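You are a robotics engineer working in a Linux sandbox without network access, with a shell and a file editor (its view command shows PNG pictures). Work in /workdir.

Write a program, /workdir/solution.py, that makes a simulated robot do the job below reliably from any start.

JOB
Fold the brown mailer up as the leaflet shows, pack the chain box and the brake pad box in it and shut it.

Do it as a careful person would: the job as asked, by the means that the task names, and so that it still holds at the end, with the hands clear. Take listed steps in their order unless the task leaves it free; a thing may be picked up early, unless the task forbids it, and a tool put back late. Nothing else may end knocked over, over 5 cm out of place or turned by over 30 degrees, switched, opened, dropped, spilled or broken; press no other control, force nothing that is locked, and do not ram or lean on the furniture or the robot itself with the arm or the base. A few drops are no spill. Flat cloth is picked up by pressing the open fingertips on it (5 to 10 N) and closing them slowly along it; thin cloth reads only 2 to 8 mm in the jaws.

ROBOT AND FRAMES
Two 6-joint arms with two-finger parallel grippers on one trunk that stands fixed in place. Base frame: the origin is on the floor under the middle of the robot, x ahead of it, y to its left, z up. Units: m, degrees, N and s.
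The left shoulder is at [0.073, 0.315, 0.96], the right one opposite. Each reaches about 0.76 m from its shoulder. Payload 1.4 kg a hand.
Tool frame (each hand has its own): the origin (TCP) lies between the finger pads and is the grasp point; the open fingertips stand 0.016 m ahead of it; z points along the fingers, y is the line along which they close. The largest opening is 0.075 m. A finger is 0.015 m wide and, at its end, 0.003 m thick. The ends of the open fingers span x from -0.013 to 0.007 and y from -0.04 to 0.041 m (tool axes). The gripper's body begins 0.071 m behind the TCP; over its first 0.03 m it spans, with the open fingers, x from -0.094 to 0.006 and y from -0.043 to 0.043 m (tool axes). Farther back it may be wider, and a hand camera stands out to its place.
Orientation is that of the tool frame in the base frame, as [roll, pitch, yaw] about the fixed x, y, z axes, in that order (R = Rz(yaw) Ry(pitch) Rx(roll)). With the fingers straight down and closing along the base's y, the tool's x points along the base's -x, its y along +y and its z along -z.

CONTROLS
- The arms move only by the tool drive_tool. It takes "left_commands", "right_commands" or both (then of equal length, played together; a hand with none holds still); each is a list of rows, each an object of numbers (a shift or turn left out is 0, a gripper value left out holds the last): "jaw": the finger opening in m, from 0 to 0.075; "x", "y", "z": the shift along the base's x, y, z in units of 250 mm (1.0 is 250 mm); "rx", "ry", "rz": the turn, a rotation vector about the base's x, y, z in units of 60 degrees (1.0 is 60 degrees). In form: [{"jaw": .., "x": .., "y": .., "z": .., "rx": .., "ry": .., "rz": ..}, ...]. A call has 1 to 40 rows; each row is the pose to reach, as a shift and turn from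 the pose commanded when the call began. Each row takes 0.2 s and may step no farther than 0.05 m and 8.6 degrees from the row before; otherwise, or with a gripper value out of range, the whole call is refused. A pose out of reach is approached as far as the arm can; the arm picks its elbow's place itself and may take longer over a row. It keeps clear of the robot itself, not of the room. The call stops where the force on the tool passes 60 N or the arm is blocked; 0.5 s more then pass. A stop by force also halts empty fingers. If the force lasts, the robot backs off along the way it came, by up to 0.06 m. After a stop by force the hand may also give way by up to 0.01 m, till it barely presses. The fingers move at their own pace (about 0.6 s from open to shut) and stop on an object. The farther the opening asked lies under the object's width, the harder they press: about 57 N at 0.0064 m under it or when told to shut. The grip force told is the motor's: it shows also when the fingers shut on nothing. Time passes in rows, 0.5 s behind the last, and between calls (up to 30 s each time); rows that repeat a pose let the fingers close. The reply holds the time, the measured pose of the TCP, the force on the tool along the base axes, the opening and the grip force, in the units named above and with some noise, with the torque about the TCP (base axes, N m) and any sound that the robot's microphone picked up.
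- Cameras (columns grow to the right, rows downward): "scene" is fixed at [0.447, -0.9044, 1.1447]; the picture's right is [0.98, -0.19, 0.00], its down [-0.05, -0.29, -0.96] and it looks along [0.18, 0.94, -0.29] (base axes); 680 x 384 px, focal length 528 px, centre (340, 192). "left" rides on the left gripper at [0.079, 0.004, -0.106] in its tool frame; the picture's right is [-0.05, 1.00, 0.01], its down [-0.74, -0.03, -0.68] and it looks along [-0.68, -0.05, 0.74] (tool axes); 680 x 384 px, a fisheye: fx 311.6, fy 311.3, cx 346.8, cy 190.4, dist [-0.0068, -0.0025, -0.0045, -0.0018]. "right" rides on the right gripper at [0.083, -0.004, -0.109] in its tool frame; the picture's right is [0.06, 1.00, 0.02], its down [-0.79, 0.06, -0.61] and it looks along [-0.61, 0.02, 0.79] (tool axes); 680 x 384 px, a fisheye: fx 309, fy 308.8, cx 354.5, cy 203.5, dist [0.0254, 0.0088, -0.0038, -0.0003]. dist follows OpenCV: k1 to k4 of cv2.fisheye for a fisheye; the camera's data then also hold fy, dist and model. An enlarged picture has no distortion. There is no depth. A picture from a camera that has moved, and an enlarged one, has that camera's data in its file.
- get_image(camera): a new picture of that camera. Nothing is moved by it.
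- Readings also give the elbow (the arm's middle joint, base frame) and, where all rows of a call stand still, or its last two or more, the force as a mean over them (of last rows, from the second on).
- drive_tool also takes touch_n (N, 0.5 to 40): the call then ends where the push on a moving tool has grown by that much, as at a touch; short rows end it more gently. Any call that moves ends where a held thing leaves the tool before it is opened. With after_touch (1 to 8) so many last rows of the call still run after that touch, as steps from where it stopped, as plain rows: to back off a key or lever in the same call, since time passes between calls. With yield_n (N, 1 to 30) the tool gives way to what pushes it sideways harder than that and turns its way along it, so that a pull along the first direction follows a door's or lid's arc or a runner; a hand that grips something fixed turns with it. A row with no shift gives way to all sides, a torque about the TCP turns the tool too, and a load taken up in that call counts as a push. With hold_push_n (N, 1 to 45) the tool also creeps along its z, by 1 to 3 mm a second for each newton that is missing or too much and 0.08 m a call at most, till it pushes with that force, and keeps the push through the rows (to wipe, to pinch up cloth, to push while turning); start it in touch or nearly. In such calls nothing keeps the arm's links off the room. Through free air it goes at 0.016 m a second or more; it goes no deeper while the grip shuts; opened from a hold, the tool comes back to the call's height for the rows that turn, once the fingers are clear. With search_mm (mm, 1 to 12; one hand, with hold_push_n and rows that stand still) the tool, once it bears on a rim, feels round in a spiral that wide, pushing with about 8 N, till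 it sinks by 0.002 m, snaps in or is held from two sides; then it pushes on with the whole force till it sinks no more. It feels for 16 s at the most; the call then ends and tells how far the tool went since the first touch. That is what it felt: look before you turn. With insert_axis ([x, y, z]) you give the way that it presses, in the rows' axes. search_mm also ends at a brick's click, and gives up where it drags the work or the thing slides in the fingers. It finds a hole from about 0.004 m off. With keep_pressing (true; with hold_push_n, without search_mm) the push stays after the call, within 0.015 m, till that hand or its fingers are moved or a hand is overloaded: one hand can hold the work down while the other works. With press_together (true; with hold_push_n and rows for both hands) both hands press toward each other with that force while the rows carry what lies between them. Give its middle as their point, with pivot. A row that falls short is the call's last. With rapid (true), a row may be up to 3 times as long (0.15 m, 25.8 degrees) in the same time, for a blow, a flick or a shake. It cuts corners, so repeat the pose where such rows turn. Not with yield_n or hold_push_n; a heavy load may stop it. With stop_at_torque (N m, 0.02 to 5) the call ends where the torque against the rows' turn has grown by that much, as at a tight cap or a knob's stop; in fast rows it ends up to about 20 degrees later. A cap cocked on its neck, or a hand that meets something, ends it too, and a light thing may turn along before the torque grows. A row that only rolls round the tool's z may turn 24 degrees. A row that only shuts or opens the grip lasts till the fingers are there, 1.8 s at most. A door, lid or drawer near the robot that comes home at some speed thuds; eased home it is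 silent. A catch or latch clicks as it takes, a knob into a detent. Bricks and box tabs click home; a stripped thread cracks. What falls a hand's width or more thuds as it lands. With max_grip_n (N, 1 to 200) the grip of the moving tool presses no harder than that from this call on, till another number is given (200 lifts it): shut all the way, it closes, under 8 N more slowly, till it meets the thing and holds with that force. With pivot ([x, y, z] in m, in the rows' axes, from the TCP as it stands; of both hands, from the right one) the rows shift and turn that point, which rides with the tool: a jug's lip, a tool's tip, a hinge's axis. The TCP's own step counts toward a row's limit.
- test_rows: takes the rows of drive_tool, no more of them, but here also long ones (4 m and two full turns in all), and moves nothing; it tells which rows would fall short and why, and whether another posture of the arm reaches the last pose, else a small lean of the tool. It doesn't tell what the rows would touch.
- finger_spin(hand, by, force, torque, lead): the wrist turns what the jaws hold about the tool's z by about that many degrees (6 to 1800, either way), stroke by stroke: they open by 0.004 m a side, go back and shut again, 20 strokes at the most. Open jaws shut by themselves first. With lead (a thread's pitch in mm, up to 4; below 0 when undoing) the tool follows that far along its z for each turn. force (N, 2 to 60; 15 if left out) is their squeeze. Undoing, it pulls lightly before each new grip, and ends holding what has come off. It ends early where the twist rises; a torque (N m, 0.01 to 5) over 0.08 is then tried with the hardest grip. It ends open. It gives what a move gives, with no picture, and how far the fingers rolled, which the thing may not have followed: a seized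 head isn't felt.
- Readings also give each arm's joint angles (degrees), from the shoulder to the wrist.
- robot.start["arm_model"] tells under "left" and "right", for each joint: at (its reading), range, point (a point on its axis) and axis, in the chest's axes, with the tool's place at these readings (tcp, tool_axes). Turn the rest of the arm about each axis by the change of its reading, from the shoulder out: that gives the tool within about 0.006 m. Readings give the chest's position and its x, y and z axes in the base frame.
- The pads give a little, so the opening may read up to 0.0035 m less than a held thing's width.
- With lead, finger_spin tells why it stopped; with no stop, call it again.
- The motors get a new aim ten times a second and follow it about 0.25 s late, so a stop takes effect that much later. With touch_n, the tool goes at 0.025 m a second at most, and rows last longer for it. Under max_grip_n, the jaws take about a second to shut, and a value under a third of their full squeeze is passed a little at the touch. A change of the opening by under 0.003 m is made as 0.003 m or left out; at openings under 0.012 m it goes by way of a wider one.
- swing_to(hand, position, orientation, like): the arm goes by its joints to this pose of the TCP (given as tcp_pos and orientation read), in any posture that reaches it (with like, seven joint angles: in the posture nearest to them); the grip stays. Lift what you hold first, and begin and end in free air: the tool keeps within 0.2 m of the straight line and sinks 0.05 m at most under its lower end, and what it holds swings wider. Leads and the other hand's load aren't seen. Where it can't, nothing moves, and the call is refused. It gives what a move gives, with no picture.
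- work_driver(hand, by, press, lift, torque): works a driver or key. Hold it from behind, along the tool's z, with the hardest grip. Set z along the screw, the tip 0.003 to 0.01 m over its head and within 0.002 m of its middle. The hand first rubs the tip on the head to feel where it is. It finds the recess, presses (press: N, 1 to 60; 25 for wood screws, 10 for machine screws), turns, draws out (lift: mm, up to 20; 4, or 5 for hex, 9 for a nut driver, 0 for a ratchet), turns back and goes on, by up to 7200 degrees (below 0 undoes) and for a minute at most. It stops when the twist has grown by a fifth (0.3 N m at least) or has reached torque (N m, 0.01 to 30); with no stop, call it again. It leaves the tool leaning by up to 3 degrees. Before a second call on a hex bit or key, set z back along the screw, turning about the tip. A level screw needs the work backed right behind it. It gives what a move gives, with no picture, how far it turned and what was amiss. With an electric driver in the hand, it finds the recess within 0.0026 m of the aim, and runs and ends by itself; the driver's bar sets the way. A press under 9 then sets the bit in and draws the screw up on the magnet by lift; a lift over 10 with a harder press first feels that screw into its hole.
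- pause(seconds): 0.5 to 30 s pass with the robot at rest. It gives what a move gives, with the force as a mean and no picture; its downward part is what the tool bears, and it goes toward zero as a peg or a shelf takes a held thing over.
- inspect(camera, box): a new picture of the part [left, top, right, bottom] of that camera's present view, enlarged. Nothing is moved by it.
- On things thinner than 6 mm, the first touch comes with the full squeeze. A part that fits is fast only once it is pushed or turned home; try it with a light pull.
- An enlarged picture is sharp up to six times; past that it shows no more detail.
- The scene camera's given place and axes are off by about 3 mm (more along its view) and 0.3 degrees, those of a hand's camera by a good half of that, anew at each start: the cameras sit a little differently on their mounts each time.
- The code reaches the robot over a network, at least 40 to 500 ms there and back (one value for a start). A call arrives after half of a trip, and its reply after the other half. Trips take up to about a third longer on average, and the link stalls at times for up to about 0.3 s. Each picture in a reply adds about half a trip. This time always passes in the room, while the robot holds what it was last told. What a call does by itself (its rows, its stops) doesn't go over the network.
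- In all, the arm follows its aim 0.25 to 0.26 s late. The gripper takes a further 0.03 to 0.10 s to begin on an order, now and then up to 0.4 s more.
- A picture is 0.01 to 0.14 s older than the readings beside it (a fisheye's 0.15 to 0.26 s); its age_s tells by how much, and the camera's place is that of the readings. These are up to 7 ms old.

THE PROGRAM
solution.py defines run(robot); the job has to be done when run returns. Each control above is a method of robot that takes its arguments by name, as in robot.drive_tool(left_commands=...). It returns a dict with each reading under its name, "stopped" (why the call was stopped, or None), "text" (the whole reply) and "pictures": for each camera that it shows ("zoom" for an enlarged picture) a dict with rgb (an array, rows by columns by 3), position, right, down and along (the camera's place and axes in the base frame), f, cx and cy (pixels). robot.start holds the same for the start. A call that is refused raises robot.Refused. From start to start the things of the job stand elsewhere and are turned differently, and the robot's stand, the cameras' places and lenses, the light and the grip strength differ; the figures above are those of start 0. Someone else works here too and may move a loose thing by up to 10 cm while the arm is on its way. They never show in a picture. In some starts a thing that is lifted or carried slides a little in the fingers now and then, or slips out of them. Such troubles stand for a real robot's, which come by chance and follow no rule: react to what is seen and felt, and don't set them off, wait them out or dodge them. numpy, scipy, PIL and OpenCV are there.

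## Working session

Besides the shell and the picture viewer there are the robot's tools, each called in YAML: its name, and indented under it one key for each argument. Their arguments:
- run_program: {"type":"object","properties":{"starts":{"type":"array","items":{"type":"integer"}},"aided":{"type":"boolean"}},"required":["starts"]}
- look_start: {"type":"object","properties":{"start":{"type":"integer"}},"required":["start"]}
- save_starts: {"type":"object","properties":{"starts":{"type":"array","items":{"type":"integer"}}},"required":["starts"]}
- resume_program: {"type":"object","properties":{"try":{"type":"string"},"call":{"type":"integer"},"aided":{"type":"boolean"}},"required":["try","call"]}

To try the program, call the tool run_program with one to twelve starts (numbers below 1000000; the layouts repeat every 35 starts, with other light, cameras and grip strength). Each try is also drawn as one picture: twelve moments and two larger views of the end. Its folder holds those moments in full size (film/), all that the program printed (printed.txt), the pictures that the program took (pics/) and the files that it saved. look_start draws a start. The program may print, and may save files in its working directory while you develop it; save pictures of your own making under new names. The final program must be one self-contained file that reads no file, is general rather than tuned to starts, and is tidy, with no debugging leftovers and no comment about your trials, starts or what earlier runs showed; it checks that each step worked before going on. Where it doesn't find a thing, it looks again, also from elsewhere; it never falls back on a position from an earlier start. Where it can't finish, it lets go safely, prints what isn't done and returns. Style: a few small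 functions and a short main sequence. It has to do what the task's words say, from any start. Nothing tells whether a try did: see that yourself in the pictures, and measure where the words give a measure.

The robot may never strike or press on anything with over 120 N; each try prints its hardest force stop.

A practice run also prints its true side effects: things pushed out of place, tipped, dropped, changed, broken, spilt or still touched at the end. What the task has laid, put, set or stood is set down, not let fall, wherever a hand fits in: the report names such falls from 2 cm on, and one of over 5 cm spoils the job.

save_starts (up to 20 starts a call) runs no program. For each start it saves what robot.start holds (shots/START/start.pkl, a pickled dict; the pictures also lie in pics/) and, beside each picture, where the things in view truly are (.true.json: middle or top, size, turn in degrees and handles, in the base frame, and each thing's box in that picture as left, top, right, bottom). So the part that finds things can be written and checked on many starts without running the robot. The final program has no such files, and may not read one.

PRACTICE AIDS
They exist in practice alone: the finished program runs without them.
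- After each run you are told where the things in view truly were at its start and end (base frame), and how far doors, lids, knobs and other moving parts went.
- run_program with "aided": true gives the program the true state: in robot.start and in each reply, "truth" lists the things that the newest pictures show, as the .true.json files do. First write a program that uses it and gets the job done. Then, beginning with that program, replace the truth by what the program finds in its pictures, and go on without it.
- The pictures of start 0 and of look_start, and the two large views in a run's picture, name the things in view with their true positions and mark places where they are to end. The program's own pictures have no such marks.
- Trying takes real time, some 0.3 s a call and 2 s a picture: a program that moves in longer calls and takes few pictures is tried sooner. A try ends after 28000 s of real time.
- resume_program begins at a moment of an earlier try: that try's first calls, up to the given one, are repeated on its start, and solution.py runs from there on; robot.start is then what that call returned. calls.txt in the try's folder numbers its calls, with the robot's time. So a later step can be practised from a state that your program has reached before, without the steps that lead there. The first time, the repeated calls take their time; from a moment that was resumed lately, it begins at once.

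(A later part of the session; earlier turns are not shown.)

View /tmp/leaf.png

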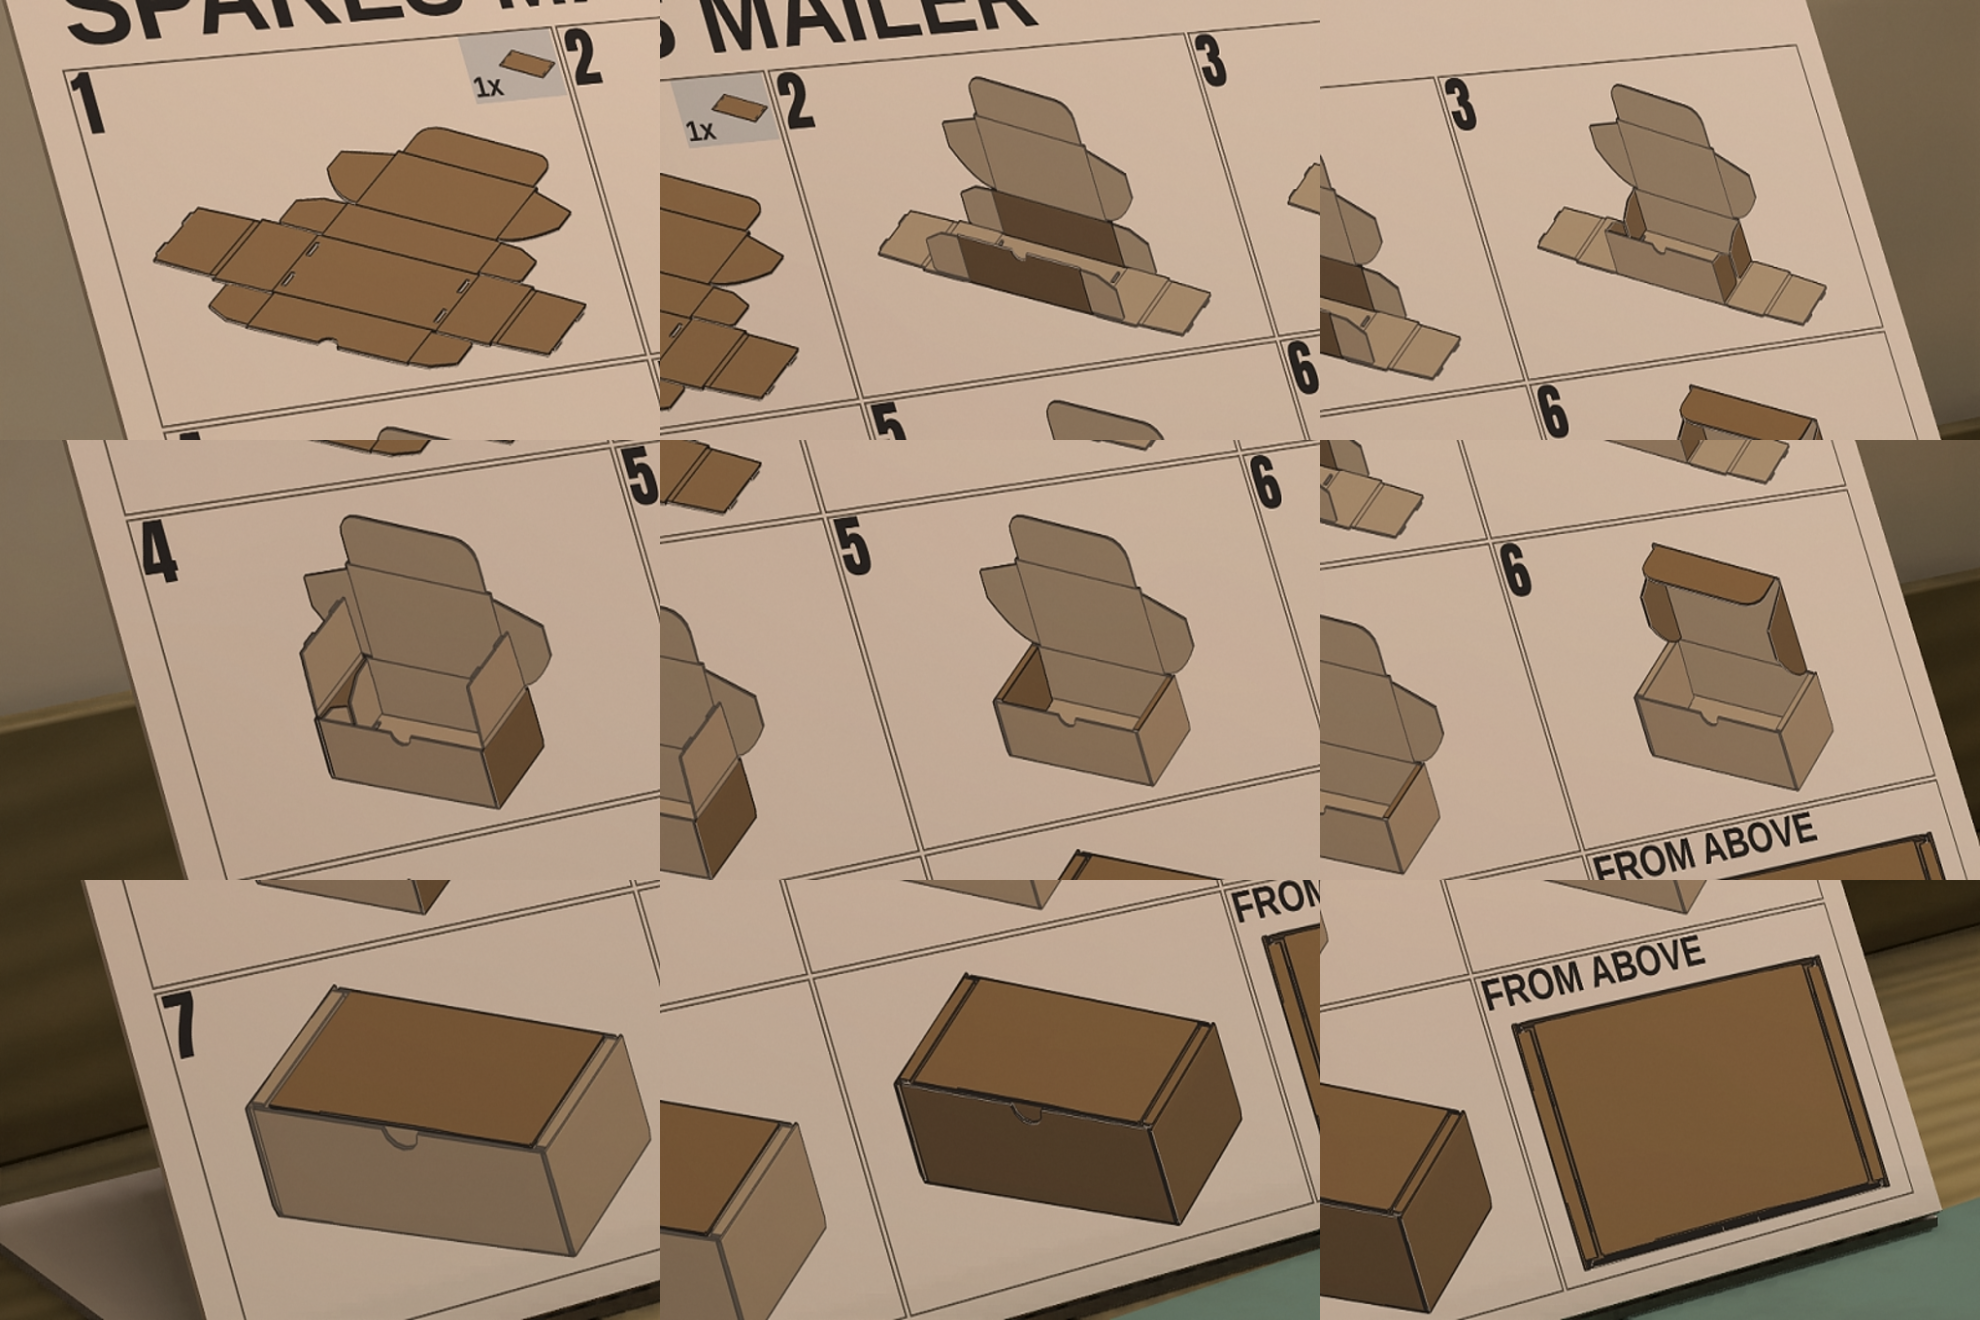

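View /workdir/runs/003_start11/blank.png

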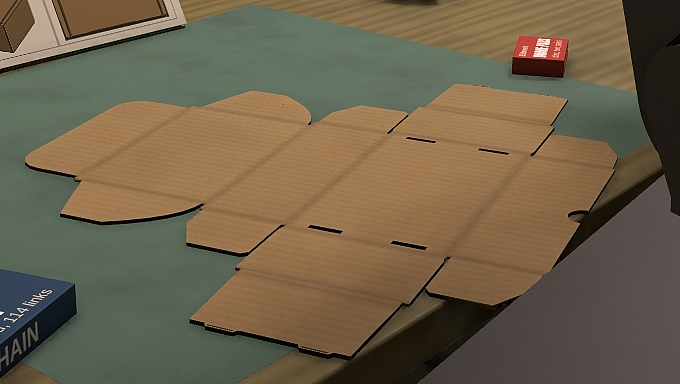

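```bash
cd /workdir && pip list 2>/dev/null | head -50; which gcc g++ cc clang; python3 --version
mkdir -p dev && cat > solution.py <<'E'
import cv2, numpy as np, time, pickle
from scipy.spatial.transform import Rotation as Rot
def run(robot):
    s=robot.start
    cmd={h:(np.array(s[h+'_tcp_pos']),Rot.from_euler('xyz',s[h+'_orientation'],degrees=True)) for h in ('left','right')}
    def go(h,p,R,jaw=None,**kw):
        p0,R0=cmd[h]; d=np.array(p)-p0; rv=(R*R0.inv()).as_rotvec(degrees=True)
        n=int(max(np.linalg.norm(d)/0.04,np.linalg.norm(rv)/8,3))+1
        rows=[]
        for i in range(1,n+1):
            f=i/n
            r=dict(zip(('x','y','z','rx','ry','rz'),[*(d*f/0.25),*(rv*f/60)]))
            if jaw is not None: r['jaw']=jaw
            rows.append(r)
        t=time.time()
        r=robot.drive_tool(**{h+'_commands':rows},**kw)
        cmd[h]=(np.array(p),R)
        print('cmd',p,R.as_euler('xyz',degrees=True).round(1),'real',round(time.time()-t,2),r.keys(),list(r.get('pictures',{})));print(r['text'])
        return r
    sc=s['pictures']['scene']
    log=[]
    def zoom(name,P,half):
        d=np.array(P)-sc['position']; z=d@sc['along']; u=sc['cx']+sc['f']*(d@sc['right'])/z; v=sc['cy']+sc['f']*(d@sc['down'])/z
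        w=sc['f']*half/z
        t=time.time()
        r=robot.inspect(camera='scene',box=[u-w,v-w,u+w,v+w])
        print('zoom real',time.time()-t,r.keys())
        cv2.imwrite(name+'.png',r['pictures']['zoom']['rgb'][...,::-1])
        return r['pictures']['zoom']
    D=Rot.from_euler('xyz',[180,0,180],degrees=True)
    P=np.array([0.36,0.15,0.9])
    az=np.degrees(np.arctan2(P[1]-sc['position'][1],P[0]-sc['position'][0]))
    k=0
    for jaw in (0.075,0.0):
      for yaw in (az,az+90,az+45,az-90):
        r=go('left',P,Rot.from_euler('z',yaw,degrees=True)*D,jaw)
        a=zoom(f'g{k}',P+[0,0,0.09],0.13); b=zoom(f'h{k}',P+[0,0,0.03],0.055);k+=1
        log.append(({k:v for k,v in r.items() if k!='pictures'},a,b))
    t=time.time()
    r=robot.get_image(camera='left'); print(time.time()-t,r.keys(),r['text'])
    r=robot.pause(seconds=0.5); print(r['text'],r.keys())
    pickle.dump(log,open('log.pkl','wb'))
    print('.'*3000)
E
```

```text
Python 3.13.15which: no gcc in (/usr/local/sbin:/usr/local/bin:/usr/sbin:/usr/bin:/sbin:/bin)
which: no g++ in (/usr/local/sbin:/usr/local/bin:/usr/sbin:/usr/bin:/sbin:/bin)
which: no cc in (/usr/local/sbin:/usr/local/bin:/usr/sbin:/usr/bin:/sbin:/bin)
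which: no clang in (/usr/local/sbin:/usr/local/bin:/usr/sbin:/usr/bin:/sbin:/bin)
```

run_program:
  starts: [11]
  aided: true

```text
start 11: the program ran to its end; ended at 32 s after 26 calls; force stops 0; side effects: none; picture: runs/004_start11/film.png
truly, at the start (base frame, m): brown mailer middle [0.388, 0.0, 0.743], turned -80.0 degrees; chain box middle [0.465, 0.323, 0.751], turned -77.0 degrees; brown mailer inside top [0.392, 0.001, 0.745], turned -80.0 degrees; brake pad box middle [0.444, -0.307, 0.75], turned -68.0 degrees; brown mailer left front ear middle [0.285, 0.097, 0.743], turned to -0.0 degrees (shut 90.0, open 0.0); brown mailer left wall top middle [0.359, 0.157, 0.743], turned to 0.0 degrees (shut 90.0, open 0.0); brown mailer left outer wall middle [0.366, 0.123, 0.743], turned to -0.0 degrees (shut 90.0, open 0.0); brown mailer left inner wall middle [0.353, 0.191, 0.743], turned to 0.0 degrees (shut 90.0, open 0.0); brown mailer left back ear middle [0.45, 0.127, 0.743], turned to 0.0 degrees (shut 90.0, open 0.0); brown mailer front wall middle [0.305, -0.015, 0.743], turned to 0.0 degrees (shut 90.0, open 0.0); brown mailer back wall middle [0.473, 0.016, 0.743], turned to -0.0 degrees (shut 90.0, open 0.0); brown mailer left lid wing middle [0.536, 0.135, 0.743], turned to 0.0 degrees (shut 90.0, open 0.0); brown mailer right front ear middle [0.326, -0.127, 0.743], turned to -0.0 degrees (shut 90.0, open 0.0); brown mailer lid middle [0.555, 0.031, 0.743], turned to -0.0 degrees (shut 90.0, open 0.0); brown mailer right outer wall middle [0.411, -0.123, 0.743], turned to -0.0 degrees (shut 90.0, open 0.0); brown mailer right back ear middle [0.492, -0.096, 0.743], turned to 0.0 degrees (shut 90.0, open 0.0)
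truly, at the end (base frame, m): brown mailer middle [0.388, 0.0, 0.743], turned -80.0 degrees; chain box middle [0.465, 0.323, 0.751], turned -77.0 degrees; brown mailer inside top [0.392, 0.001, 0.745], turned -80.0 degrees; brake pad box middle [0.444, -0.307, 0.75], turned -68.0 degrees; brown mailer left wall top middle [0.359, 0.157, 0.743], turned to 0.0 degrees (shut 90.0, open 0.0); brown mailer left inner wall middle [0.353, 0.191, 0.743], turned to 0.0 degrees (shut 90.0, open 0.0); brown mailer left outer wall middle [0.366, 0.123, 0.743], turned to -0.0 degrees (shut 90.0, open 0.0); brown mailer left back ear middle [0.45, 0.127, 0.743], turned to 0.0 degrees (shut 90.0, open 0.0); brown mailer left front ear middle [0.285, 0.097, 0.743], turned to -0.0 degrees (shut 90.0, open 0.0); brown mailer left lid wing middle [0.536, 0.135, 0.743], turned to 0.0 degrees (shut 90.0, open 0.0); brown mailer back wall middle [0.473, 0.016, 0.743], turned to -0.0 degrees (shut 90.0, open 0.0); brown mailer front wall middle [0.305, -0.015, 0.743], turned to 0.0 degrees (shut 90.0, open 0.0); brown mailer lid middle [0.555, 0.031, 0.743], turned to -0.0 degrees (shut 90.0, open 0.0); brown mailer right outer wall middle [0.411, -0.123, 0.743], turned to -0.0 degrees (shut 90.0, open 0.0); brown mailer right back ear middle [0.492, -0.096, 0.743], turned to 0.0 degrees (shut 90.0, open 0.0); brown mailer right front ear middle [0.326, -0.127, 0.743], turned to -0.0 degrees (shut 90.0, open 0.0)
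truly, parts that move: brown mailer left front ear turns from 90 (shut) to 0 (open) degrees: -0 at the start, -0 to -0 on the way, -0 at the end; brown mailer left wall top turns from 90 (shut) to 0 (open) degrees: 0 at the start, 0 to 0 on the way, 0 at the end; brown mailer left outer wall turns from 90 (shut) to 0 (open) degrees: -0 at the start, -0 to -0 on the way, -0 at the end; brown mailer left inner wall turns from 90 (shut) to 0 (open) degrees: 0 at the start, 0 to 0 on the way, 0 at the end; brown mailer left back ear turns from 90 (shut) to 0 (open) degrees: 0 at the start, 0 to 0 on the way, 0 at the end; brown mailer front wall turns from 90 (shut) to 0 (open) degrees: 0 at the start, 0 to 0 on the way, 0 at the end; brown mailer back wall turns from 90 (shut) to 0 (open) degrees: -0 at the start, -0 to -0 on the way, -0 at the end; brown mailer left lid wing turns from 90 (shut) to 0 (open) degrees: 0 at the start, 0 to 0 on the way, 0 at the end
...............................................................................................................................................................................................................................................................................................................................................................................................................................................................................................................................................................................................................................................................................................................................................................................................................................................................................................................................................................................................................................................................................................................................................................................................................................................................................................................................................................................................................................................................................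....................................................................................................................................................................................................................................................................................................................................................................................................................................................................................................................................................................................................................................................................................................................................................................................................................................................................................................................................................................................................................................................................................................................
```

```bash
cd /workdir/runs/004_start11; head -c 2200 printed.txt; echo ...; grep -E "^cmd|left_tcp_pos:|left_orientation:|left_wrist_force:|left_joint angles:" printed.txt | cut -c1-70; tail -25 printed.txt | cut -c1-400 | head -5; python3 -c "
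import cv2,numpy as np
for n in 'gh':
  ims=[cv2.imread(f'{n}{i}.png')[:,90:590] for i in range(8)]
  im=np.vstack([np.hstack(ims[i*4:i*4+4]) for i in range(2)])
  cv2.imwrite(f'/tmp/{n}.png',(255*(im/255)**0.6).astype(np.uint8))"; python3 -c "
import pkgutil;print([m.name for m in pkgutil.iter_modules() if 'site-packages' in str(m.module_finder)])"
```

```text
cmd [0.36 0.15 0.9 ] [180.    0.  124.7] real 1.17 dict_keys(['stopped', 'text', 'time_s', 'left_tcp_pos', 'left_orientation', 'left_wrist_force', 'left_torque', 'left_grip_width', 'left_grasp_force', 'left_joint angles', 'left_elbow', 'right_tcp_pos', 'right_orientation', 'right_wrist_force', 'right_torque', 'right_grip_width', 'right_grasp_force', 'right_joint angles', 'right_elbow', "left joints allow a turn about the tool's z of", 'chest position', 'chest axes', 'truth', 'pictures']) []
time_s: 2.1
left_tcp_pos: [0.3594, 0.1491, 0.9005]
left_orientation: [-179.9, 0.1, 124.9]
left_wrist_force: [0.1, -0.4, 1.1]
left_torque: [0.04, 0.02, 0.03]
left_grip_width: 0.075
left_grasp_force: 0.0
left_joint angles: [29.9, 24.4, 0.0, 93.0, 62.6, 89.9, -25.2]
left_elbow: [0.1721, 0.2358, 1.1999]
right_tcp_pos: [0.2631, -0.4621, 0.9941]
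right_orientation: [-179.4, 0.0, 179.8]
right_wrist_force: [0.1, -0.3, 0.7]
right_torque: [-0.01, 0.0, -0.03]
right_grip_width: 0.075
right_grasp_force: 0.1
right_joint angles: [-33.0, 4.8, 0.0, 96.4, 78.5, 90.5, -32.8]
right_elbow: [0.0949, -0.3231, 1.2228]
left joints allow a turn about the tool's z of: [90.0, -150.0]
chest position: [-0.0, -0.0, 0.9601]
chest axes: [[1.0, 0.0, 0.0], [0.0, 1.0, 0.0], [0.0, 0.0, 1.0]]
zoom real 0.4591701030731201 dict_keys(['stopped', 'text', '1.97 times; it has an f, cx and cy of its own', 'truth', 'pictures'])
zoom real 0.4236321449279785 dict_keys(['stopped', 'text', '4.78 times; it has an f, cx and cy of its own', 'truth', 'pictures'])
cmd [0.36 0.15 0.9 ] [ 180.     0.  -145.3] real 1.74 dict_keys(['stopped', 'text', 'time_s', 'left_tcp_pos', 'left_orientation', 'left_wrist_force', 'left_torque', 'left_grip_width', 'left_grasp_force', 'left_joint angles', 'left_elbow', 'right_tcp_pos', 'right_orientation', 'right_wrist_force', 'right_torque', 'right_grip_width', 'right_grasp_force', 'right_joint angles', 'right_elbow', "left joints allow a turn about the tool's z of", 'chest position', 'chest axes', 'truth', 'pictures']) []
time_s: 6.0
left_tcp_pos: [0.3601, 0.15, 0.8995]
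left_orientation: [179.7, -0.3, -145.5]
left_wrist_force: [0.6, -0.4, 0.2]
left_torque: [-0.04, -0.01, -0.01]
left_grip_width: 0.07...
cmd [0.36 0.15 0.9 ] [180.    0.  124.7] real 1.17 dict_keys(['stopped
left_tcp_pos: [0.3594, 0.1491, 0.9005]
left_orientation: [-179.9, 0.1, 124.9]
left_wrist_force: [0.1, -0.4, 1.1]
left_joint angles: [29.9, 24.4, 0.0, 93.0, 62.6, 89.9, -25.2]
cmd [0.36 0.15 0.9 ] [ 180.     0.  -145.3] real 1.74 dict_keys(['stop
left_tcp_pos: [0.3601, 0.15, 0.8995]
left_orientation: [179.7, -0.3, -145.5]
left_wrist_force: [0.6, -0.4, 0.2]
left_joint angles: [20.3, 21.6, 0.0, 97.3, 61.5, 89.9, 54.9]
cmd [0.36 0.15 0.9 ] [180.    0.  169.7] real 1.11 dict_keys(['stopped
left_tcp_pos: [0.3597, 0.1504, 0.8997]
left_orientation: [-179.9, 0.1, 170.2]
left_wrist_force: [-1.1, 0.4, 0.1]
left_joint angles: [24.6, 25.0, 0.0, 92.4, 62.5, 89.9, 14.7]
cmd [0.36 0.15 0.9 ] [180.    0.   34.7] real 2.29 dict_keys(['stopped
left_tcp_pos: [0.3596, 0.1497, 0.8998]
left_orientation: [-179.7, 0.3, 35.0]
left_wrist_force: [2.0, -1.9, 0.0]
left_joint angles: [33.6, 12.7, 0.0, 108.9, 58.7, 89.9, -111.4]
cmd [0.36 0.15 0.9 ] [180.    0.  124.7] real 1.81 dict_keys(['stopped
left_tcp_pos: [0.3602, 0.1497, 0.8999]
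left_orientation: [179.9, -0.1, 124.5]
left_wrist_force: [-3.1, 0.9, -0.7]
left_joint angles: [29.9, 24.7, 0.0, 92.8, 62.6, 90.1, -25.6]
cmd [0.36 0.15 0.9 ] [ 180.     0.  -145.3] real 1.7 dict_keys(['stopp
left_tcp_pos: [0.3592, 0.1499, 0.8999]
left_orientation: [179.7, -0.3, -145.5]
left_wrist_force: [-1.8, 0.6, -0.3]
left_joint angles: [20.4, 21.4, 0.0, 97.5, 61.5, 90.0, 54.9]
cmd [0.36 0.15 0.9 ] [180.    0.  169.7] real 1.08 dict_keys(['stopped
left_tcp_pos: [0.3598, 0.1507, 0.9004]
left_orientation: [-179.9, 0.1, 170.0]
left_wrist_force: [0.7, -0.8, 0.5]
left_joint angles: [24.5, 24.9, 0.0, 92.2, 62.7, 89.9, 14.5]
cmd [0.36 0.15 0.9 ] [180.    0.   34.7] real 2.43 dict_keys(['stopped
left_tcp_pos: [0.3596, 0.1502, 0.8996]
left_orientation: [180.0, 0.2, 35.0]
left_wrist_force: [1.5, -1.9, 0.3]
left_joint angles: [33.5, 12.4, 0.0, 109.4, 58.3, 89.8, -111.5]
left_tcp_pos: [0.3595, 0.1503, 0.8996]
left_orientation: [180.0, 0.2, 35.0]
left_wrist_force: [1.7, -0.6, 0.3]
left_joint angles: [33.5, 12.4, 0.0, 109.4, 58.3, 89.8, -111.5]
zoom real 0.4768855571746826 dict_keys(['stopped', 'text', '1.97 times; it has an f, cx and cy of its own', 'truth', 'pictures'])
zoom real 0.4016141891479492 dict_keys(['stopped', 'text', '4.78 times; it has an f, cx and cy of its own', 'truth', 'pictures'])
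0.951784610748291 dict_keys(['stopped', 'text', 'taken', 'truth', 'pictures']) taken
time_s: 31.7
left_tcp_pos: [0.3595, 0.1503, 0.8996]
['OpenGL', 'PIL', 'absl', 'etils', 'fsspec', 'glfw', 'importlib_resources', 'mujoco', 'numpy', 'scipy', 'typing_extensions', 'zipp']
```

View /tmp/g.png

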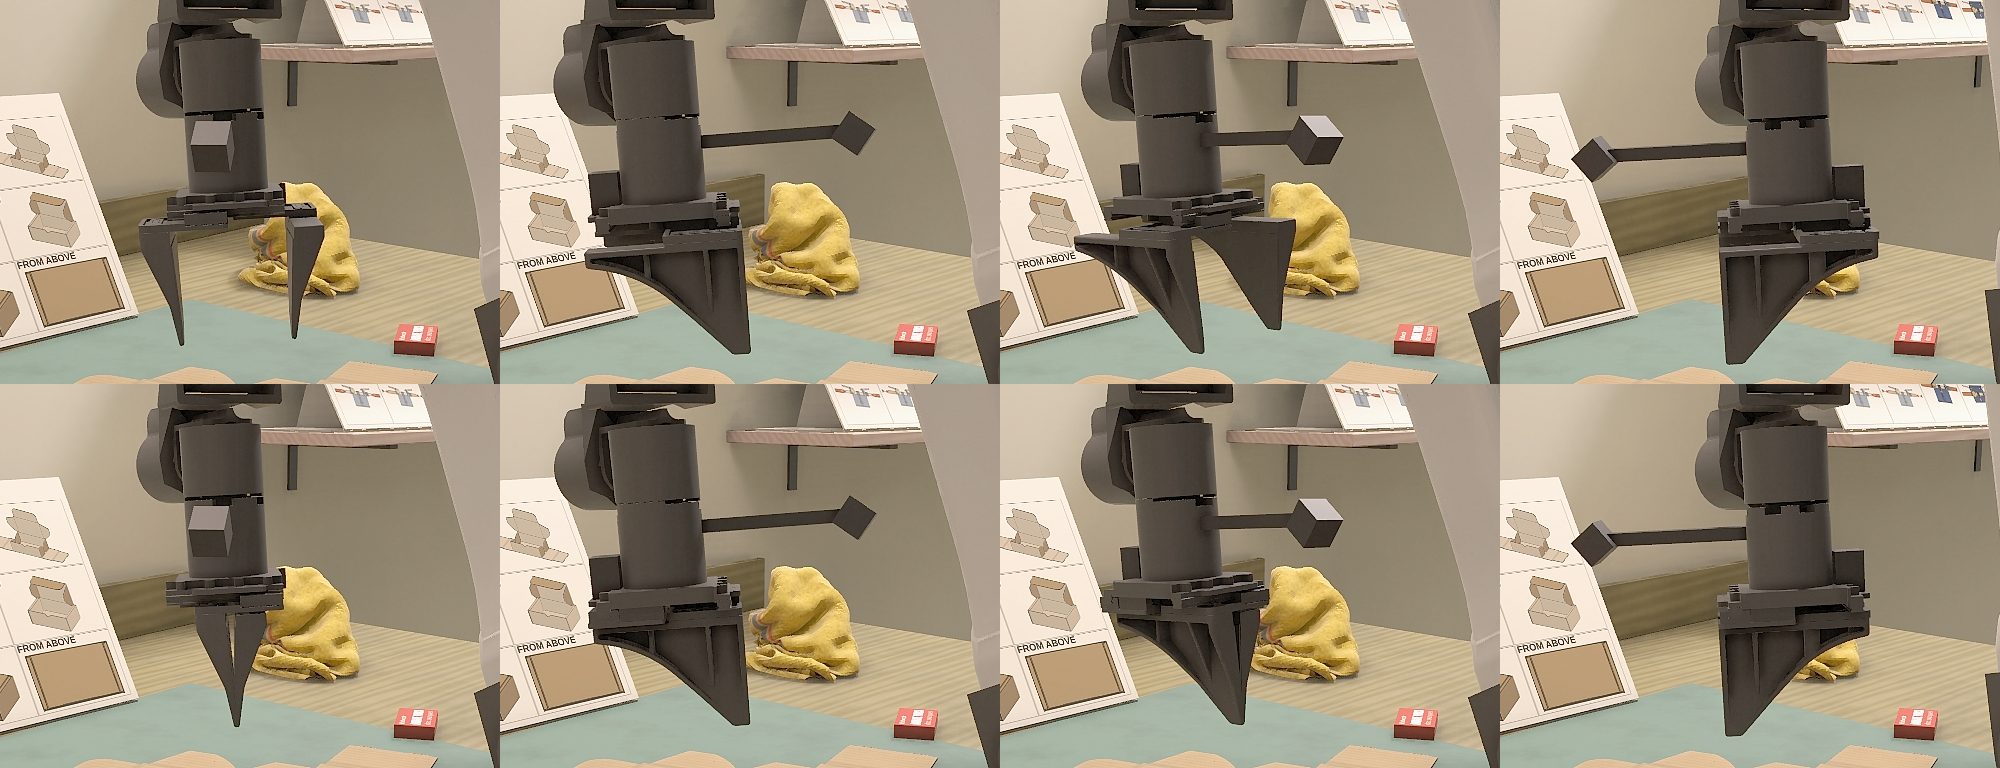

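View /tmp/h.png

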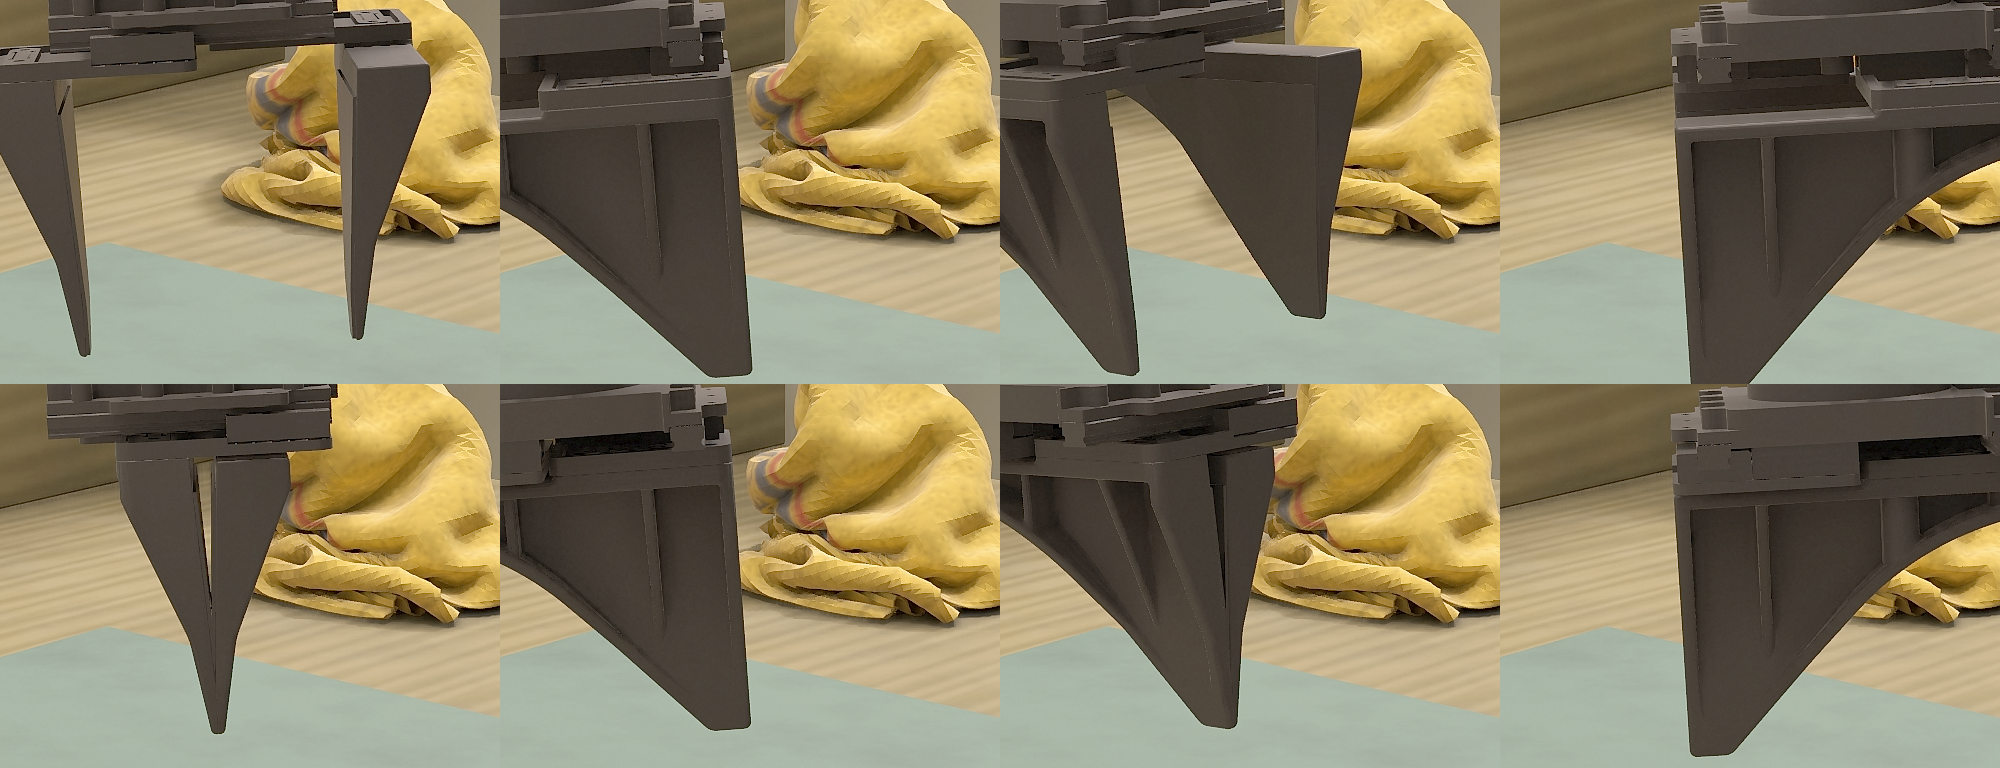

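```bash
cd /workdir && cat > solution.py <<'E'
import cv2, numpy as np, time, pickle
def run(robot):
    s=robot.start
    sc=s['pictures']['scene']
    m=[t for t in s['truth'] if t['name']=='brown mailer'][0]
    c=np.array(m['centre']); a=np.radians(m['yaw']); R=np.array([[np.cos(a),-np.sin(a),0],[np.sin(a),np.cos(a),0],[0,0,1]])
    log=[]
    def zoom(P,half):
        d=np.array(P)-sc['position']; z=d@sc['along']; u=sc['cx']+sc['f']*(d@sc['right'])/z; v=sc['cy']+sc['f']*(d@sc['down'])/z
        w=half
        r=robot.inspect(camera='scene',box=[u-w,v-w,u+w,v+w])
        log.append(r)
    for x in (-0.15,0,0.15):
        for y in (-0.02,0.2):
            zoom(c+R@[x,y,0],32)
    pickle.dump((m,log),open('log.pkl','wb'))
E
```

```text
(no output)
```

run_program:
  starts: [33]
  aided: true

```text
start 33: the program ran to its end; ended at 2 s after 6 calls; force stops 0; side effects: none; picture: runs/005_start33/film.png
truly, at the start (base frame, m): brown mailer middle [0.46, -0.05, 0.75], turned -61.0 degrees; chain box middle [0.537, 0.272, 0.758], turned -50.0 degrees; brown mailer inside top [0.464, -0.048, 0.752], turned -61.0 degrees; brake pad box middle [0.501, -0.412, 0.757], turned 167.0 degrees; brown mailer left inner wall middle [0.366, 0.12, 0.75], turned to 0.0 degrees (shut 90.0, open 0.0); brown mailer left wall top middle [0.383, 0.09, 0.75], turned to 0.0 degrees (shut 90.0, open 0.0); brown mailer right front ear middle [0.442, -0.19, 0.75], turned to -0.0 degrees (shut 90.0, open 0.0)
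truly, at the end (base frame, m): brown mailer middle [0.46, -0.05, 0.75], turned -61.0 degrees; chain box middle [0.537, 0.272, 0.758], turned -50.0 degrees; brown mailer inside top [0.464, -0.048, 0.752], turned -61.0 degrees; brake pad box middle [0.501, -0.412, 0.757], turned 167.0 degrees; brown mailer left inner wall middle [0.366, 0.12, 0.75], turned to 0.0 degrees (shut 90.0, open 0.0); brown mailer left wall top middle [0.383, 0.09, 0.75], turned to 0.0 degrees (shut 90.0, open 0.0); brown mailer right front ear middle [0.442, -0.19, 0.75], turned to -0.0 degrees (shut 90.0, open 0.0)
truly, parts that move: brown mailer left inner wall turns from 90 (shut) to 0 (open) degrees: 0 at the start, 0 to 0 on the way, 0 at the end; brown mailer left wall top turns from 90 (shut) to 0 (open) degrees: 0 at the start, 0 to 0 on the way, 0 at the end; brown mailer right front ear turns from 90 (shut) to 0 (open) degrees: -0 at the start, -0 to -0 on the way, -0 at the end
```

```bash
cd /workdir && cat > /tmp/a.py <<'E'
import pickle,numpy as np,cv2
m,log=pickle.load(open('runs/005_start33/log.pkl','rb'))
print([len(r['truth']) for r in log])
c=np.array(m['centre'])+[0,0,0.0015]
def ortho(c,a,S=4):
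    R=np.array([[np.cos(a),-np.sin(a),0],[np.sin(a),np.cos(a),0],[0,0,1]])
    X,Y=np.meshgrid(np.arange(-240,240,1/S),np.arange(290,-130,-1/S))
    P=c+np.stack([X,Y,0*X],-1)/1000@R.T
    out=np.zeros(X.shape+(3,));w=np.zeros(X.shape)
    for r in log:
        p=r['pictures']['zoom'];d=P-p['position'];z=d@p['along'];u=p['cx']+p['f']*(d@p['right'])/z-.5;v=p['cy']+p['f']*(d@p['down'])/z-.5
        ok=(u>2)&(u<677)&(v>2)&(v<381)
        out+=cv2.remap(p['rgb'],u.astype('f'),v.astype('f'),cv2.INTER_CUBIC)*ok[...,None];w+=ok
    return (out/np.maximum(w,1)[...,None]).astype(np.uint8),X,Y,R
a=np.radians(m['yaw'])
for it in range(3):
    im,X,Y,R=ortho(c,a)
    mask=(im[...,0].astype(int)-im[...,1]>8)
    # symmetric fit using lid
    rows=[(Y[i,0],(X[i][mask[i]&(abs(X[i])<145)].min()+X[i][mask[i]&(abs(X[i])<145)].max())/2) for i in range(len(Y)) if 65<Y[i,0]<260 and mask[i].any()]
    rows=np.array(rows);k=np.polyfit(rows[:,0],rows[:,1],1)
    for _ in range(3):
        g=abs(np.polyval(k,rows[:,0])-rows[:,1])<1.0;k=np.polyfit(rows[g,0],rows[g,1],1)
    print(k); c=c+R@[k[1]/1000,0,0]; a-=k[0]
im,X,Y,R=ortho(c,a)
im=im[...,::-1].copy()
cv2.imwrite('/tmp/ortho_raw.png',im)
o=im.copy()
for x in range(-240,240,10):
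    cv2.line(o,((x+240)*4,0),((x+240)*4,2000),(255,0,0) if x%50==0 else (255,255,255),1)
for y in range(-130,290,10):
    cv2.line(o,(0,(290-y)*4),(2000,(290-y)*4),(255,0,0) if y%50==0 else (255,255,255),1)
o=cv2.addWeighted(o,0.3,im,0.7,0)
for x in range(-200,240,50): cv2.putText(o,str(x),((x+240)*4,20),0,0.6,(0,0,0),2)
for y in range(-100,290,50): cv2.putText(o,str(y),(0,(290-y)*4),0,0.6,(0,0,0),2)
cv2.imwrite('/tmp/ortho.png',o)
E
python3 /tmp/a.py
```

```text
[7, 7, 7, 7, 7, 7]
[-0.00465354  1.77586835]
[-0.0012911   0.35846338]
[-0.00018192  0.00380253]
```

View /tmp/ortho.png

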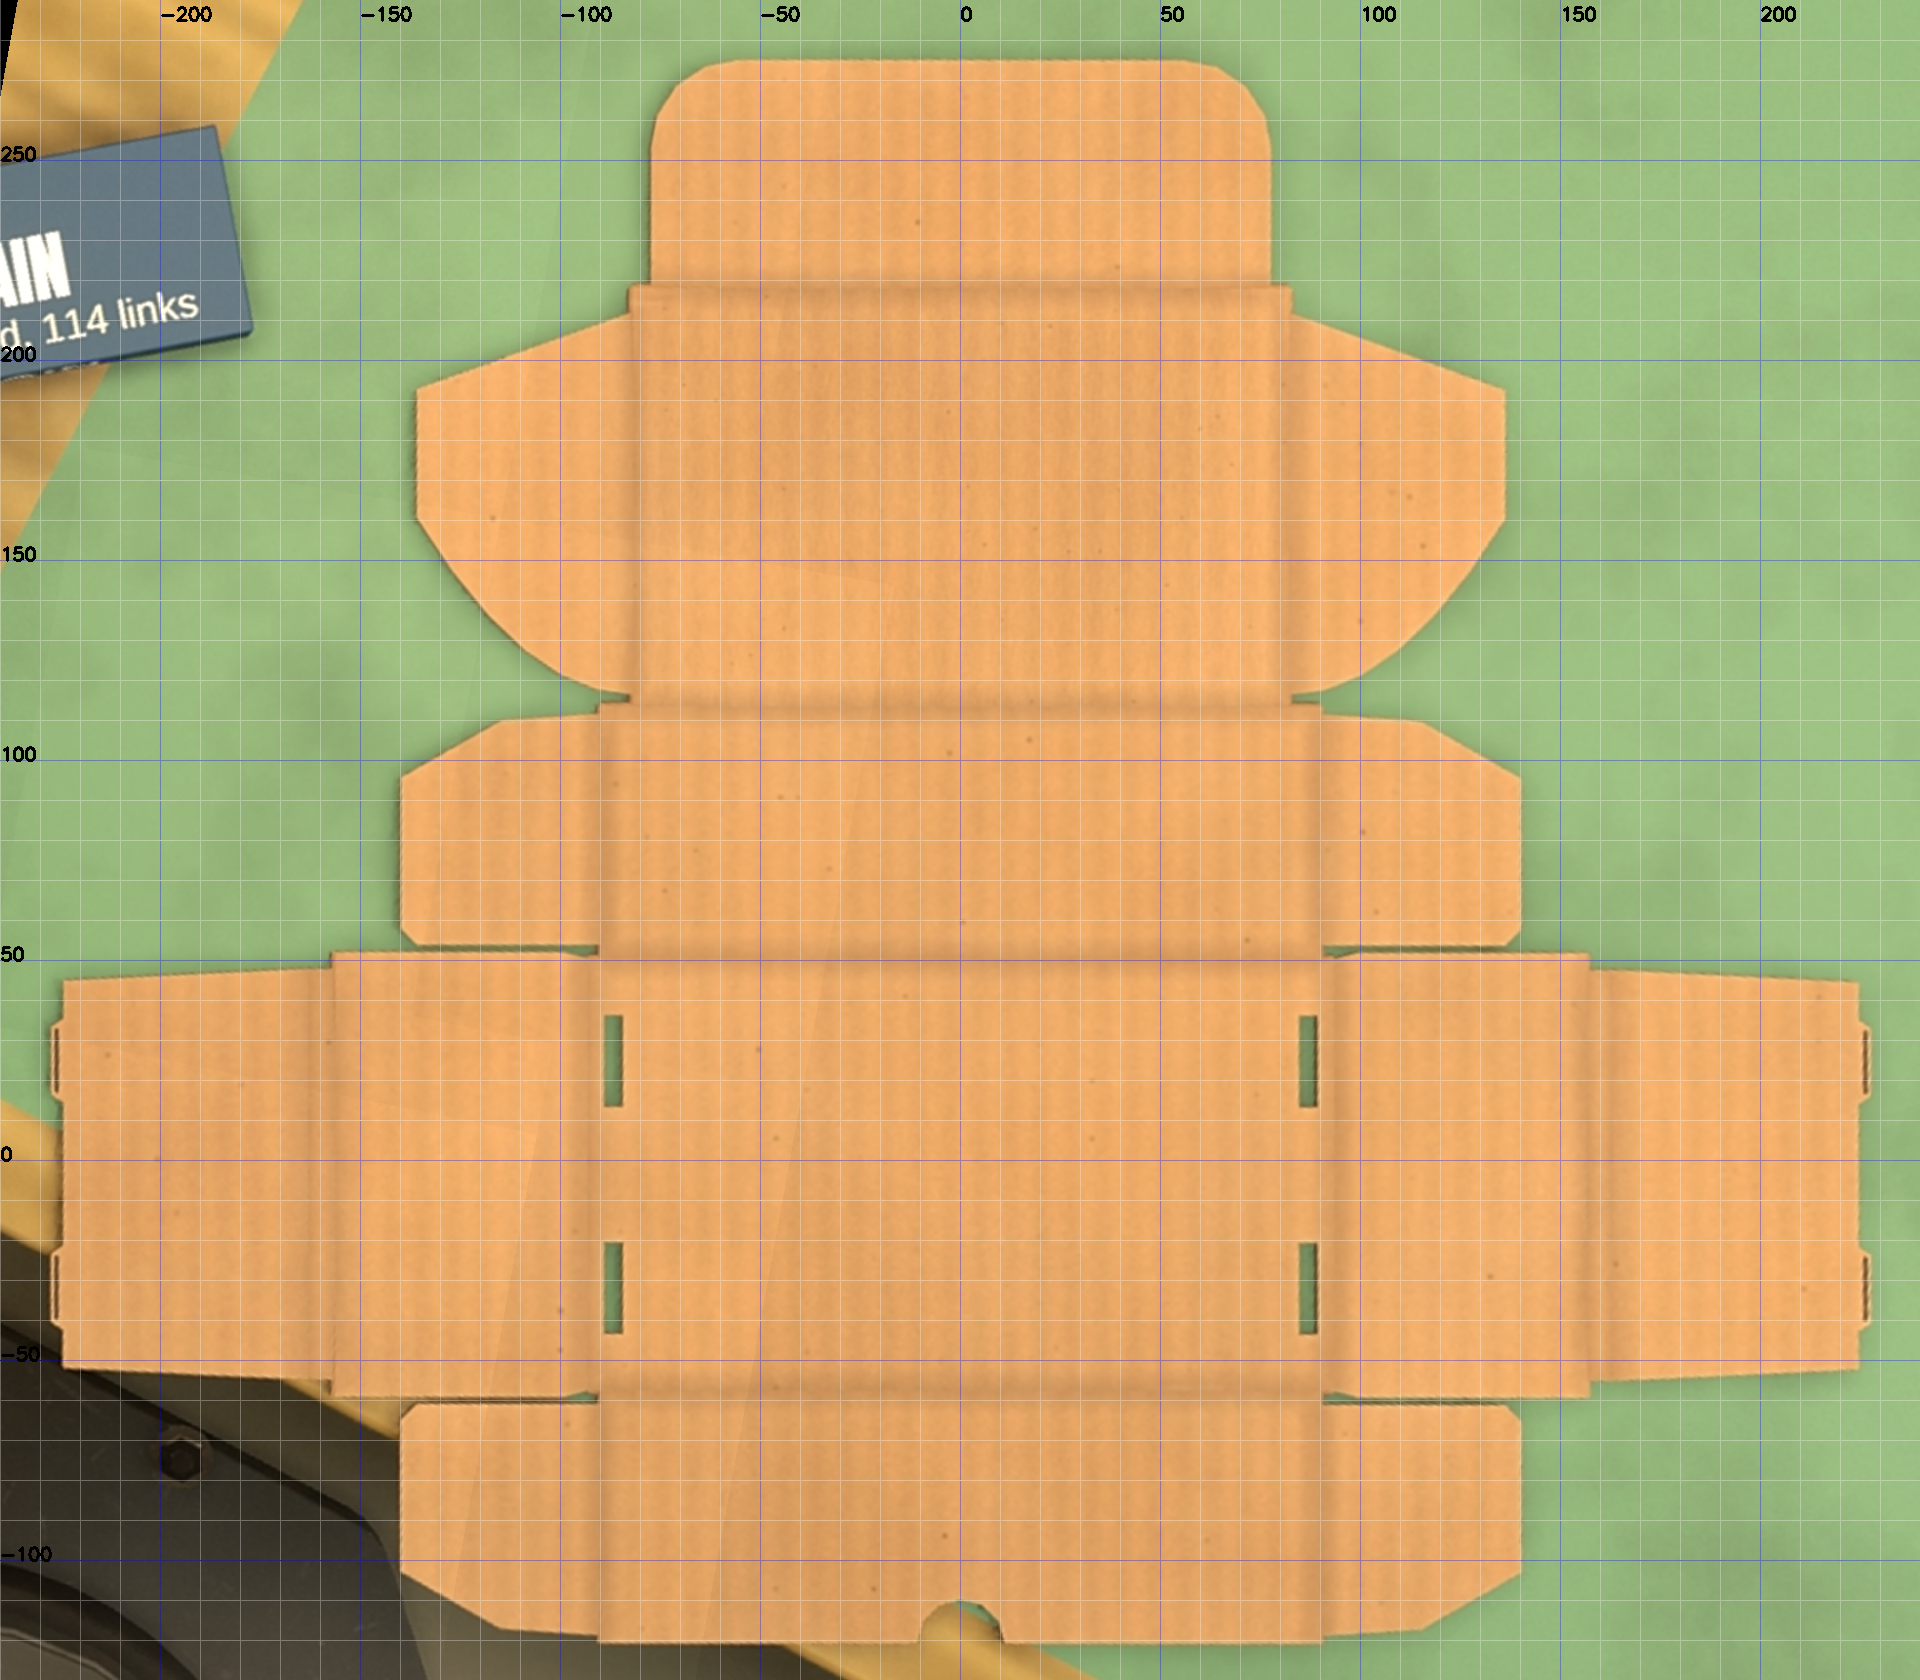

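```bash
cd /workdir && cat > dev/kin0.py <<'E'
import numpy as np, cv2, pickle, time
from scipy.spatial.transform import Rotation as Rot
def rot(axis,deg): return Rot.from_rotvec(np.array({'x':(1,0,0),'y':(0,1,0),'z':(0,0,1)}[axis] if isinstance(axis,str) else axis,float)*np.radians(deg)).as_matrix()
def pose(R=np.eye(3),p=(0,0,0)):
    T=np.eye(4);T[:3,:3]=R;T[:3,3]=p;return T
def turn_about(point,axis,deg):
    R=cv2.Rodrigues(np.array(axis,float)*np.radians(deg))[0];return pose(R,point-R@point)
def rotvec(R): return Rot.from_matrix(R).as_rotvec()
DOWN=np.diag([-1.,1,-1])
J=[0,1,3,4,5,6]
class Chain:
    def __init__(s,start,side):
        m=start['arm_model'][side]; C=pose(np.array(start['chest axes']).T,start['chest position']); C[:3,:3]=Rot.from_matrix(C[:3,:3]).as_matrix()
        s.at=np.array(m['at'])[J]; s.range=np.array(m['range'])[J]
        s.point=np.array(m['point'])[J]@C[:3,:3].T+C[:3,3]; a=np.array(m['axis'])[J]@C[:3,:3].T; s.axis=a/np.linalg.norm(a,axis=1)[:,None]
        s.tool=C@pose(Rot.from_matrix(np.array(m['tool_axes']).T).as_matrix(),m['tcp'])
    def fk(s,q,full=False):
        T=np.eye(4);P=[];A=[];L=[]
        for p,a,d in zip(s.point,s.axis,q-s.at):
            P.append(T[:3,:3]@p+T[:3,3]);A.append(T[:3,:3]@a);T=T@turn_about(p,a,d);L.append(T)
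        T=T@s.tool
        return (T,np.array(P),np.array(A),L) if full else T
    def ik(s,T,q):
        q=np.array(q,float)
        for _ in range(60):
            F,P,A,_L=s.fk(q,True); e=np.r_[T[:3,3]-F[:3,3],0.2*rotvec(T[:3,:3]@F[:3,:3].T)]
            if np.linalg.norm(e)<1e-5: break
            Jm=np.c_[np.cross(A,F[:3,3]-P),0.2*A].T
            d=np.degrees(np.linalg.solve(Jm.T@Jm+1e-5*np.eye(6),Jm.T@e)); q+=d*min(1,20/abs(d).max())
        return q,np.linalg.norm(e)
    def margin(s,q): return min((q-s.range[:,0]).min(),(s.range[:,1]-q).min())
class Arm:
    def __init__(s,robot,side):
        s.robot=robot;s.side=side;s.r=robot.start;s.chain=Chain(robot.start,side);s.cmd=s.read()
    def read(s): return pose(Rot.from_euler('xyz',s.r[s.side+'_orientation'],degrees=True).as_matrix(),s.r[s.side+'_tcp_pos'])
    def q(s): return np.array(s.r[s.side+'_joint angles'])[J]
    def go(s,T,jaw=None,**kw):
        d=T[:3,3]-s.cmd[:3,3]; rv=np.degrees(rotvec(T[:3,:3]@s.cmd[:3,:3].T))
        n=int(max(np.linalg.norm(d)/0.04,np.linalg.norm(rv)/8,2))+1
        rows=[]
        for i in range(1,n+1):
            r=dict(zip(('x','y','z','rx','ry','rz'),[*(d*i/n/0.25),*(rv*i/n/60)]))
            if jaw is not None: r['jaw']=jaw
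            rows.append(r)
        s.r=s.robot.drive_tool(**{s.side+'_commands':rows},**kw); s.cmd=T
        if s.r['stopped']: print('STOP',s.r['stopped']); s.cmd=s.read()
        return s.r
E
cat > dev/exp_cal.py <<'E'
def run(robot):
    s=robot.start
    m=[t for t in s['truth'] if t['name']=='brown mailer'][0]
    M=pose(rot('z',m['yaw']),m['centre'])
    rng=np.random.default_rng(1)
    log=[]
    for side,sg in (('left',1),('right',-1)):
        arm=Arm(robot,side); home=arm.cmd.copy()
        n=0
        while n<24:
            aim=(M@[rng.uniform(-.05,.05),rng.uniform(0,.12),0,1])[:3]
            az=np.degrees(np.arctan2(aim[1]-sg*.3,aim[0]-.06))
            R=rot('z',az)@rot('y',-rng.uniform(-10,45))@rot('x',rng.uniform(-25,25))@rot('z',rng.uniform(-100,100))@DOWN
            d=R@[-0.4,0,0.92]
            cam=aim-d*rng.uniform(.25,.42)
            T=pose(R,cam-R@[.08,0,-.107])
            q,e=arm.chain.ik(T,arm.q())
            if e>1e-4 or arm.chain.margin(q)<8 or T[2,3]<0.84 or T[0,3]<0.28 or cam[0]<0.22 or sg*T[1,3]<-.15: continue
            if n==0: arm.go(pose(DOWN,[.33,sg*.3,1.0]))
            r=arm.go(T); im=robot.get_image(camera=side); n+=1
            log.append((side,{k:v for k,v in r.items() if k!='truth'},im['pictures'][side],T))
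        arm.go(pose(DOWN,[.33,sg*.3,1.0]));arm.go(home)
    pickle.dump((s,log),open('log.pkl','wb'))
E
cat dev/kin0.py dev/exp_cal.py > solution.py
```

```text
(no output)
```

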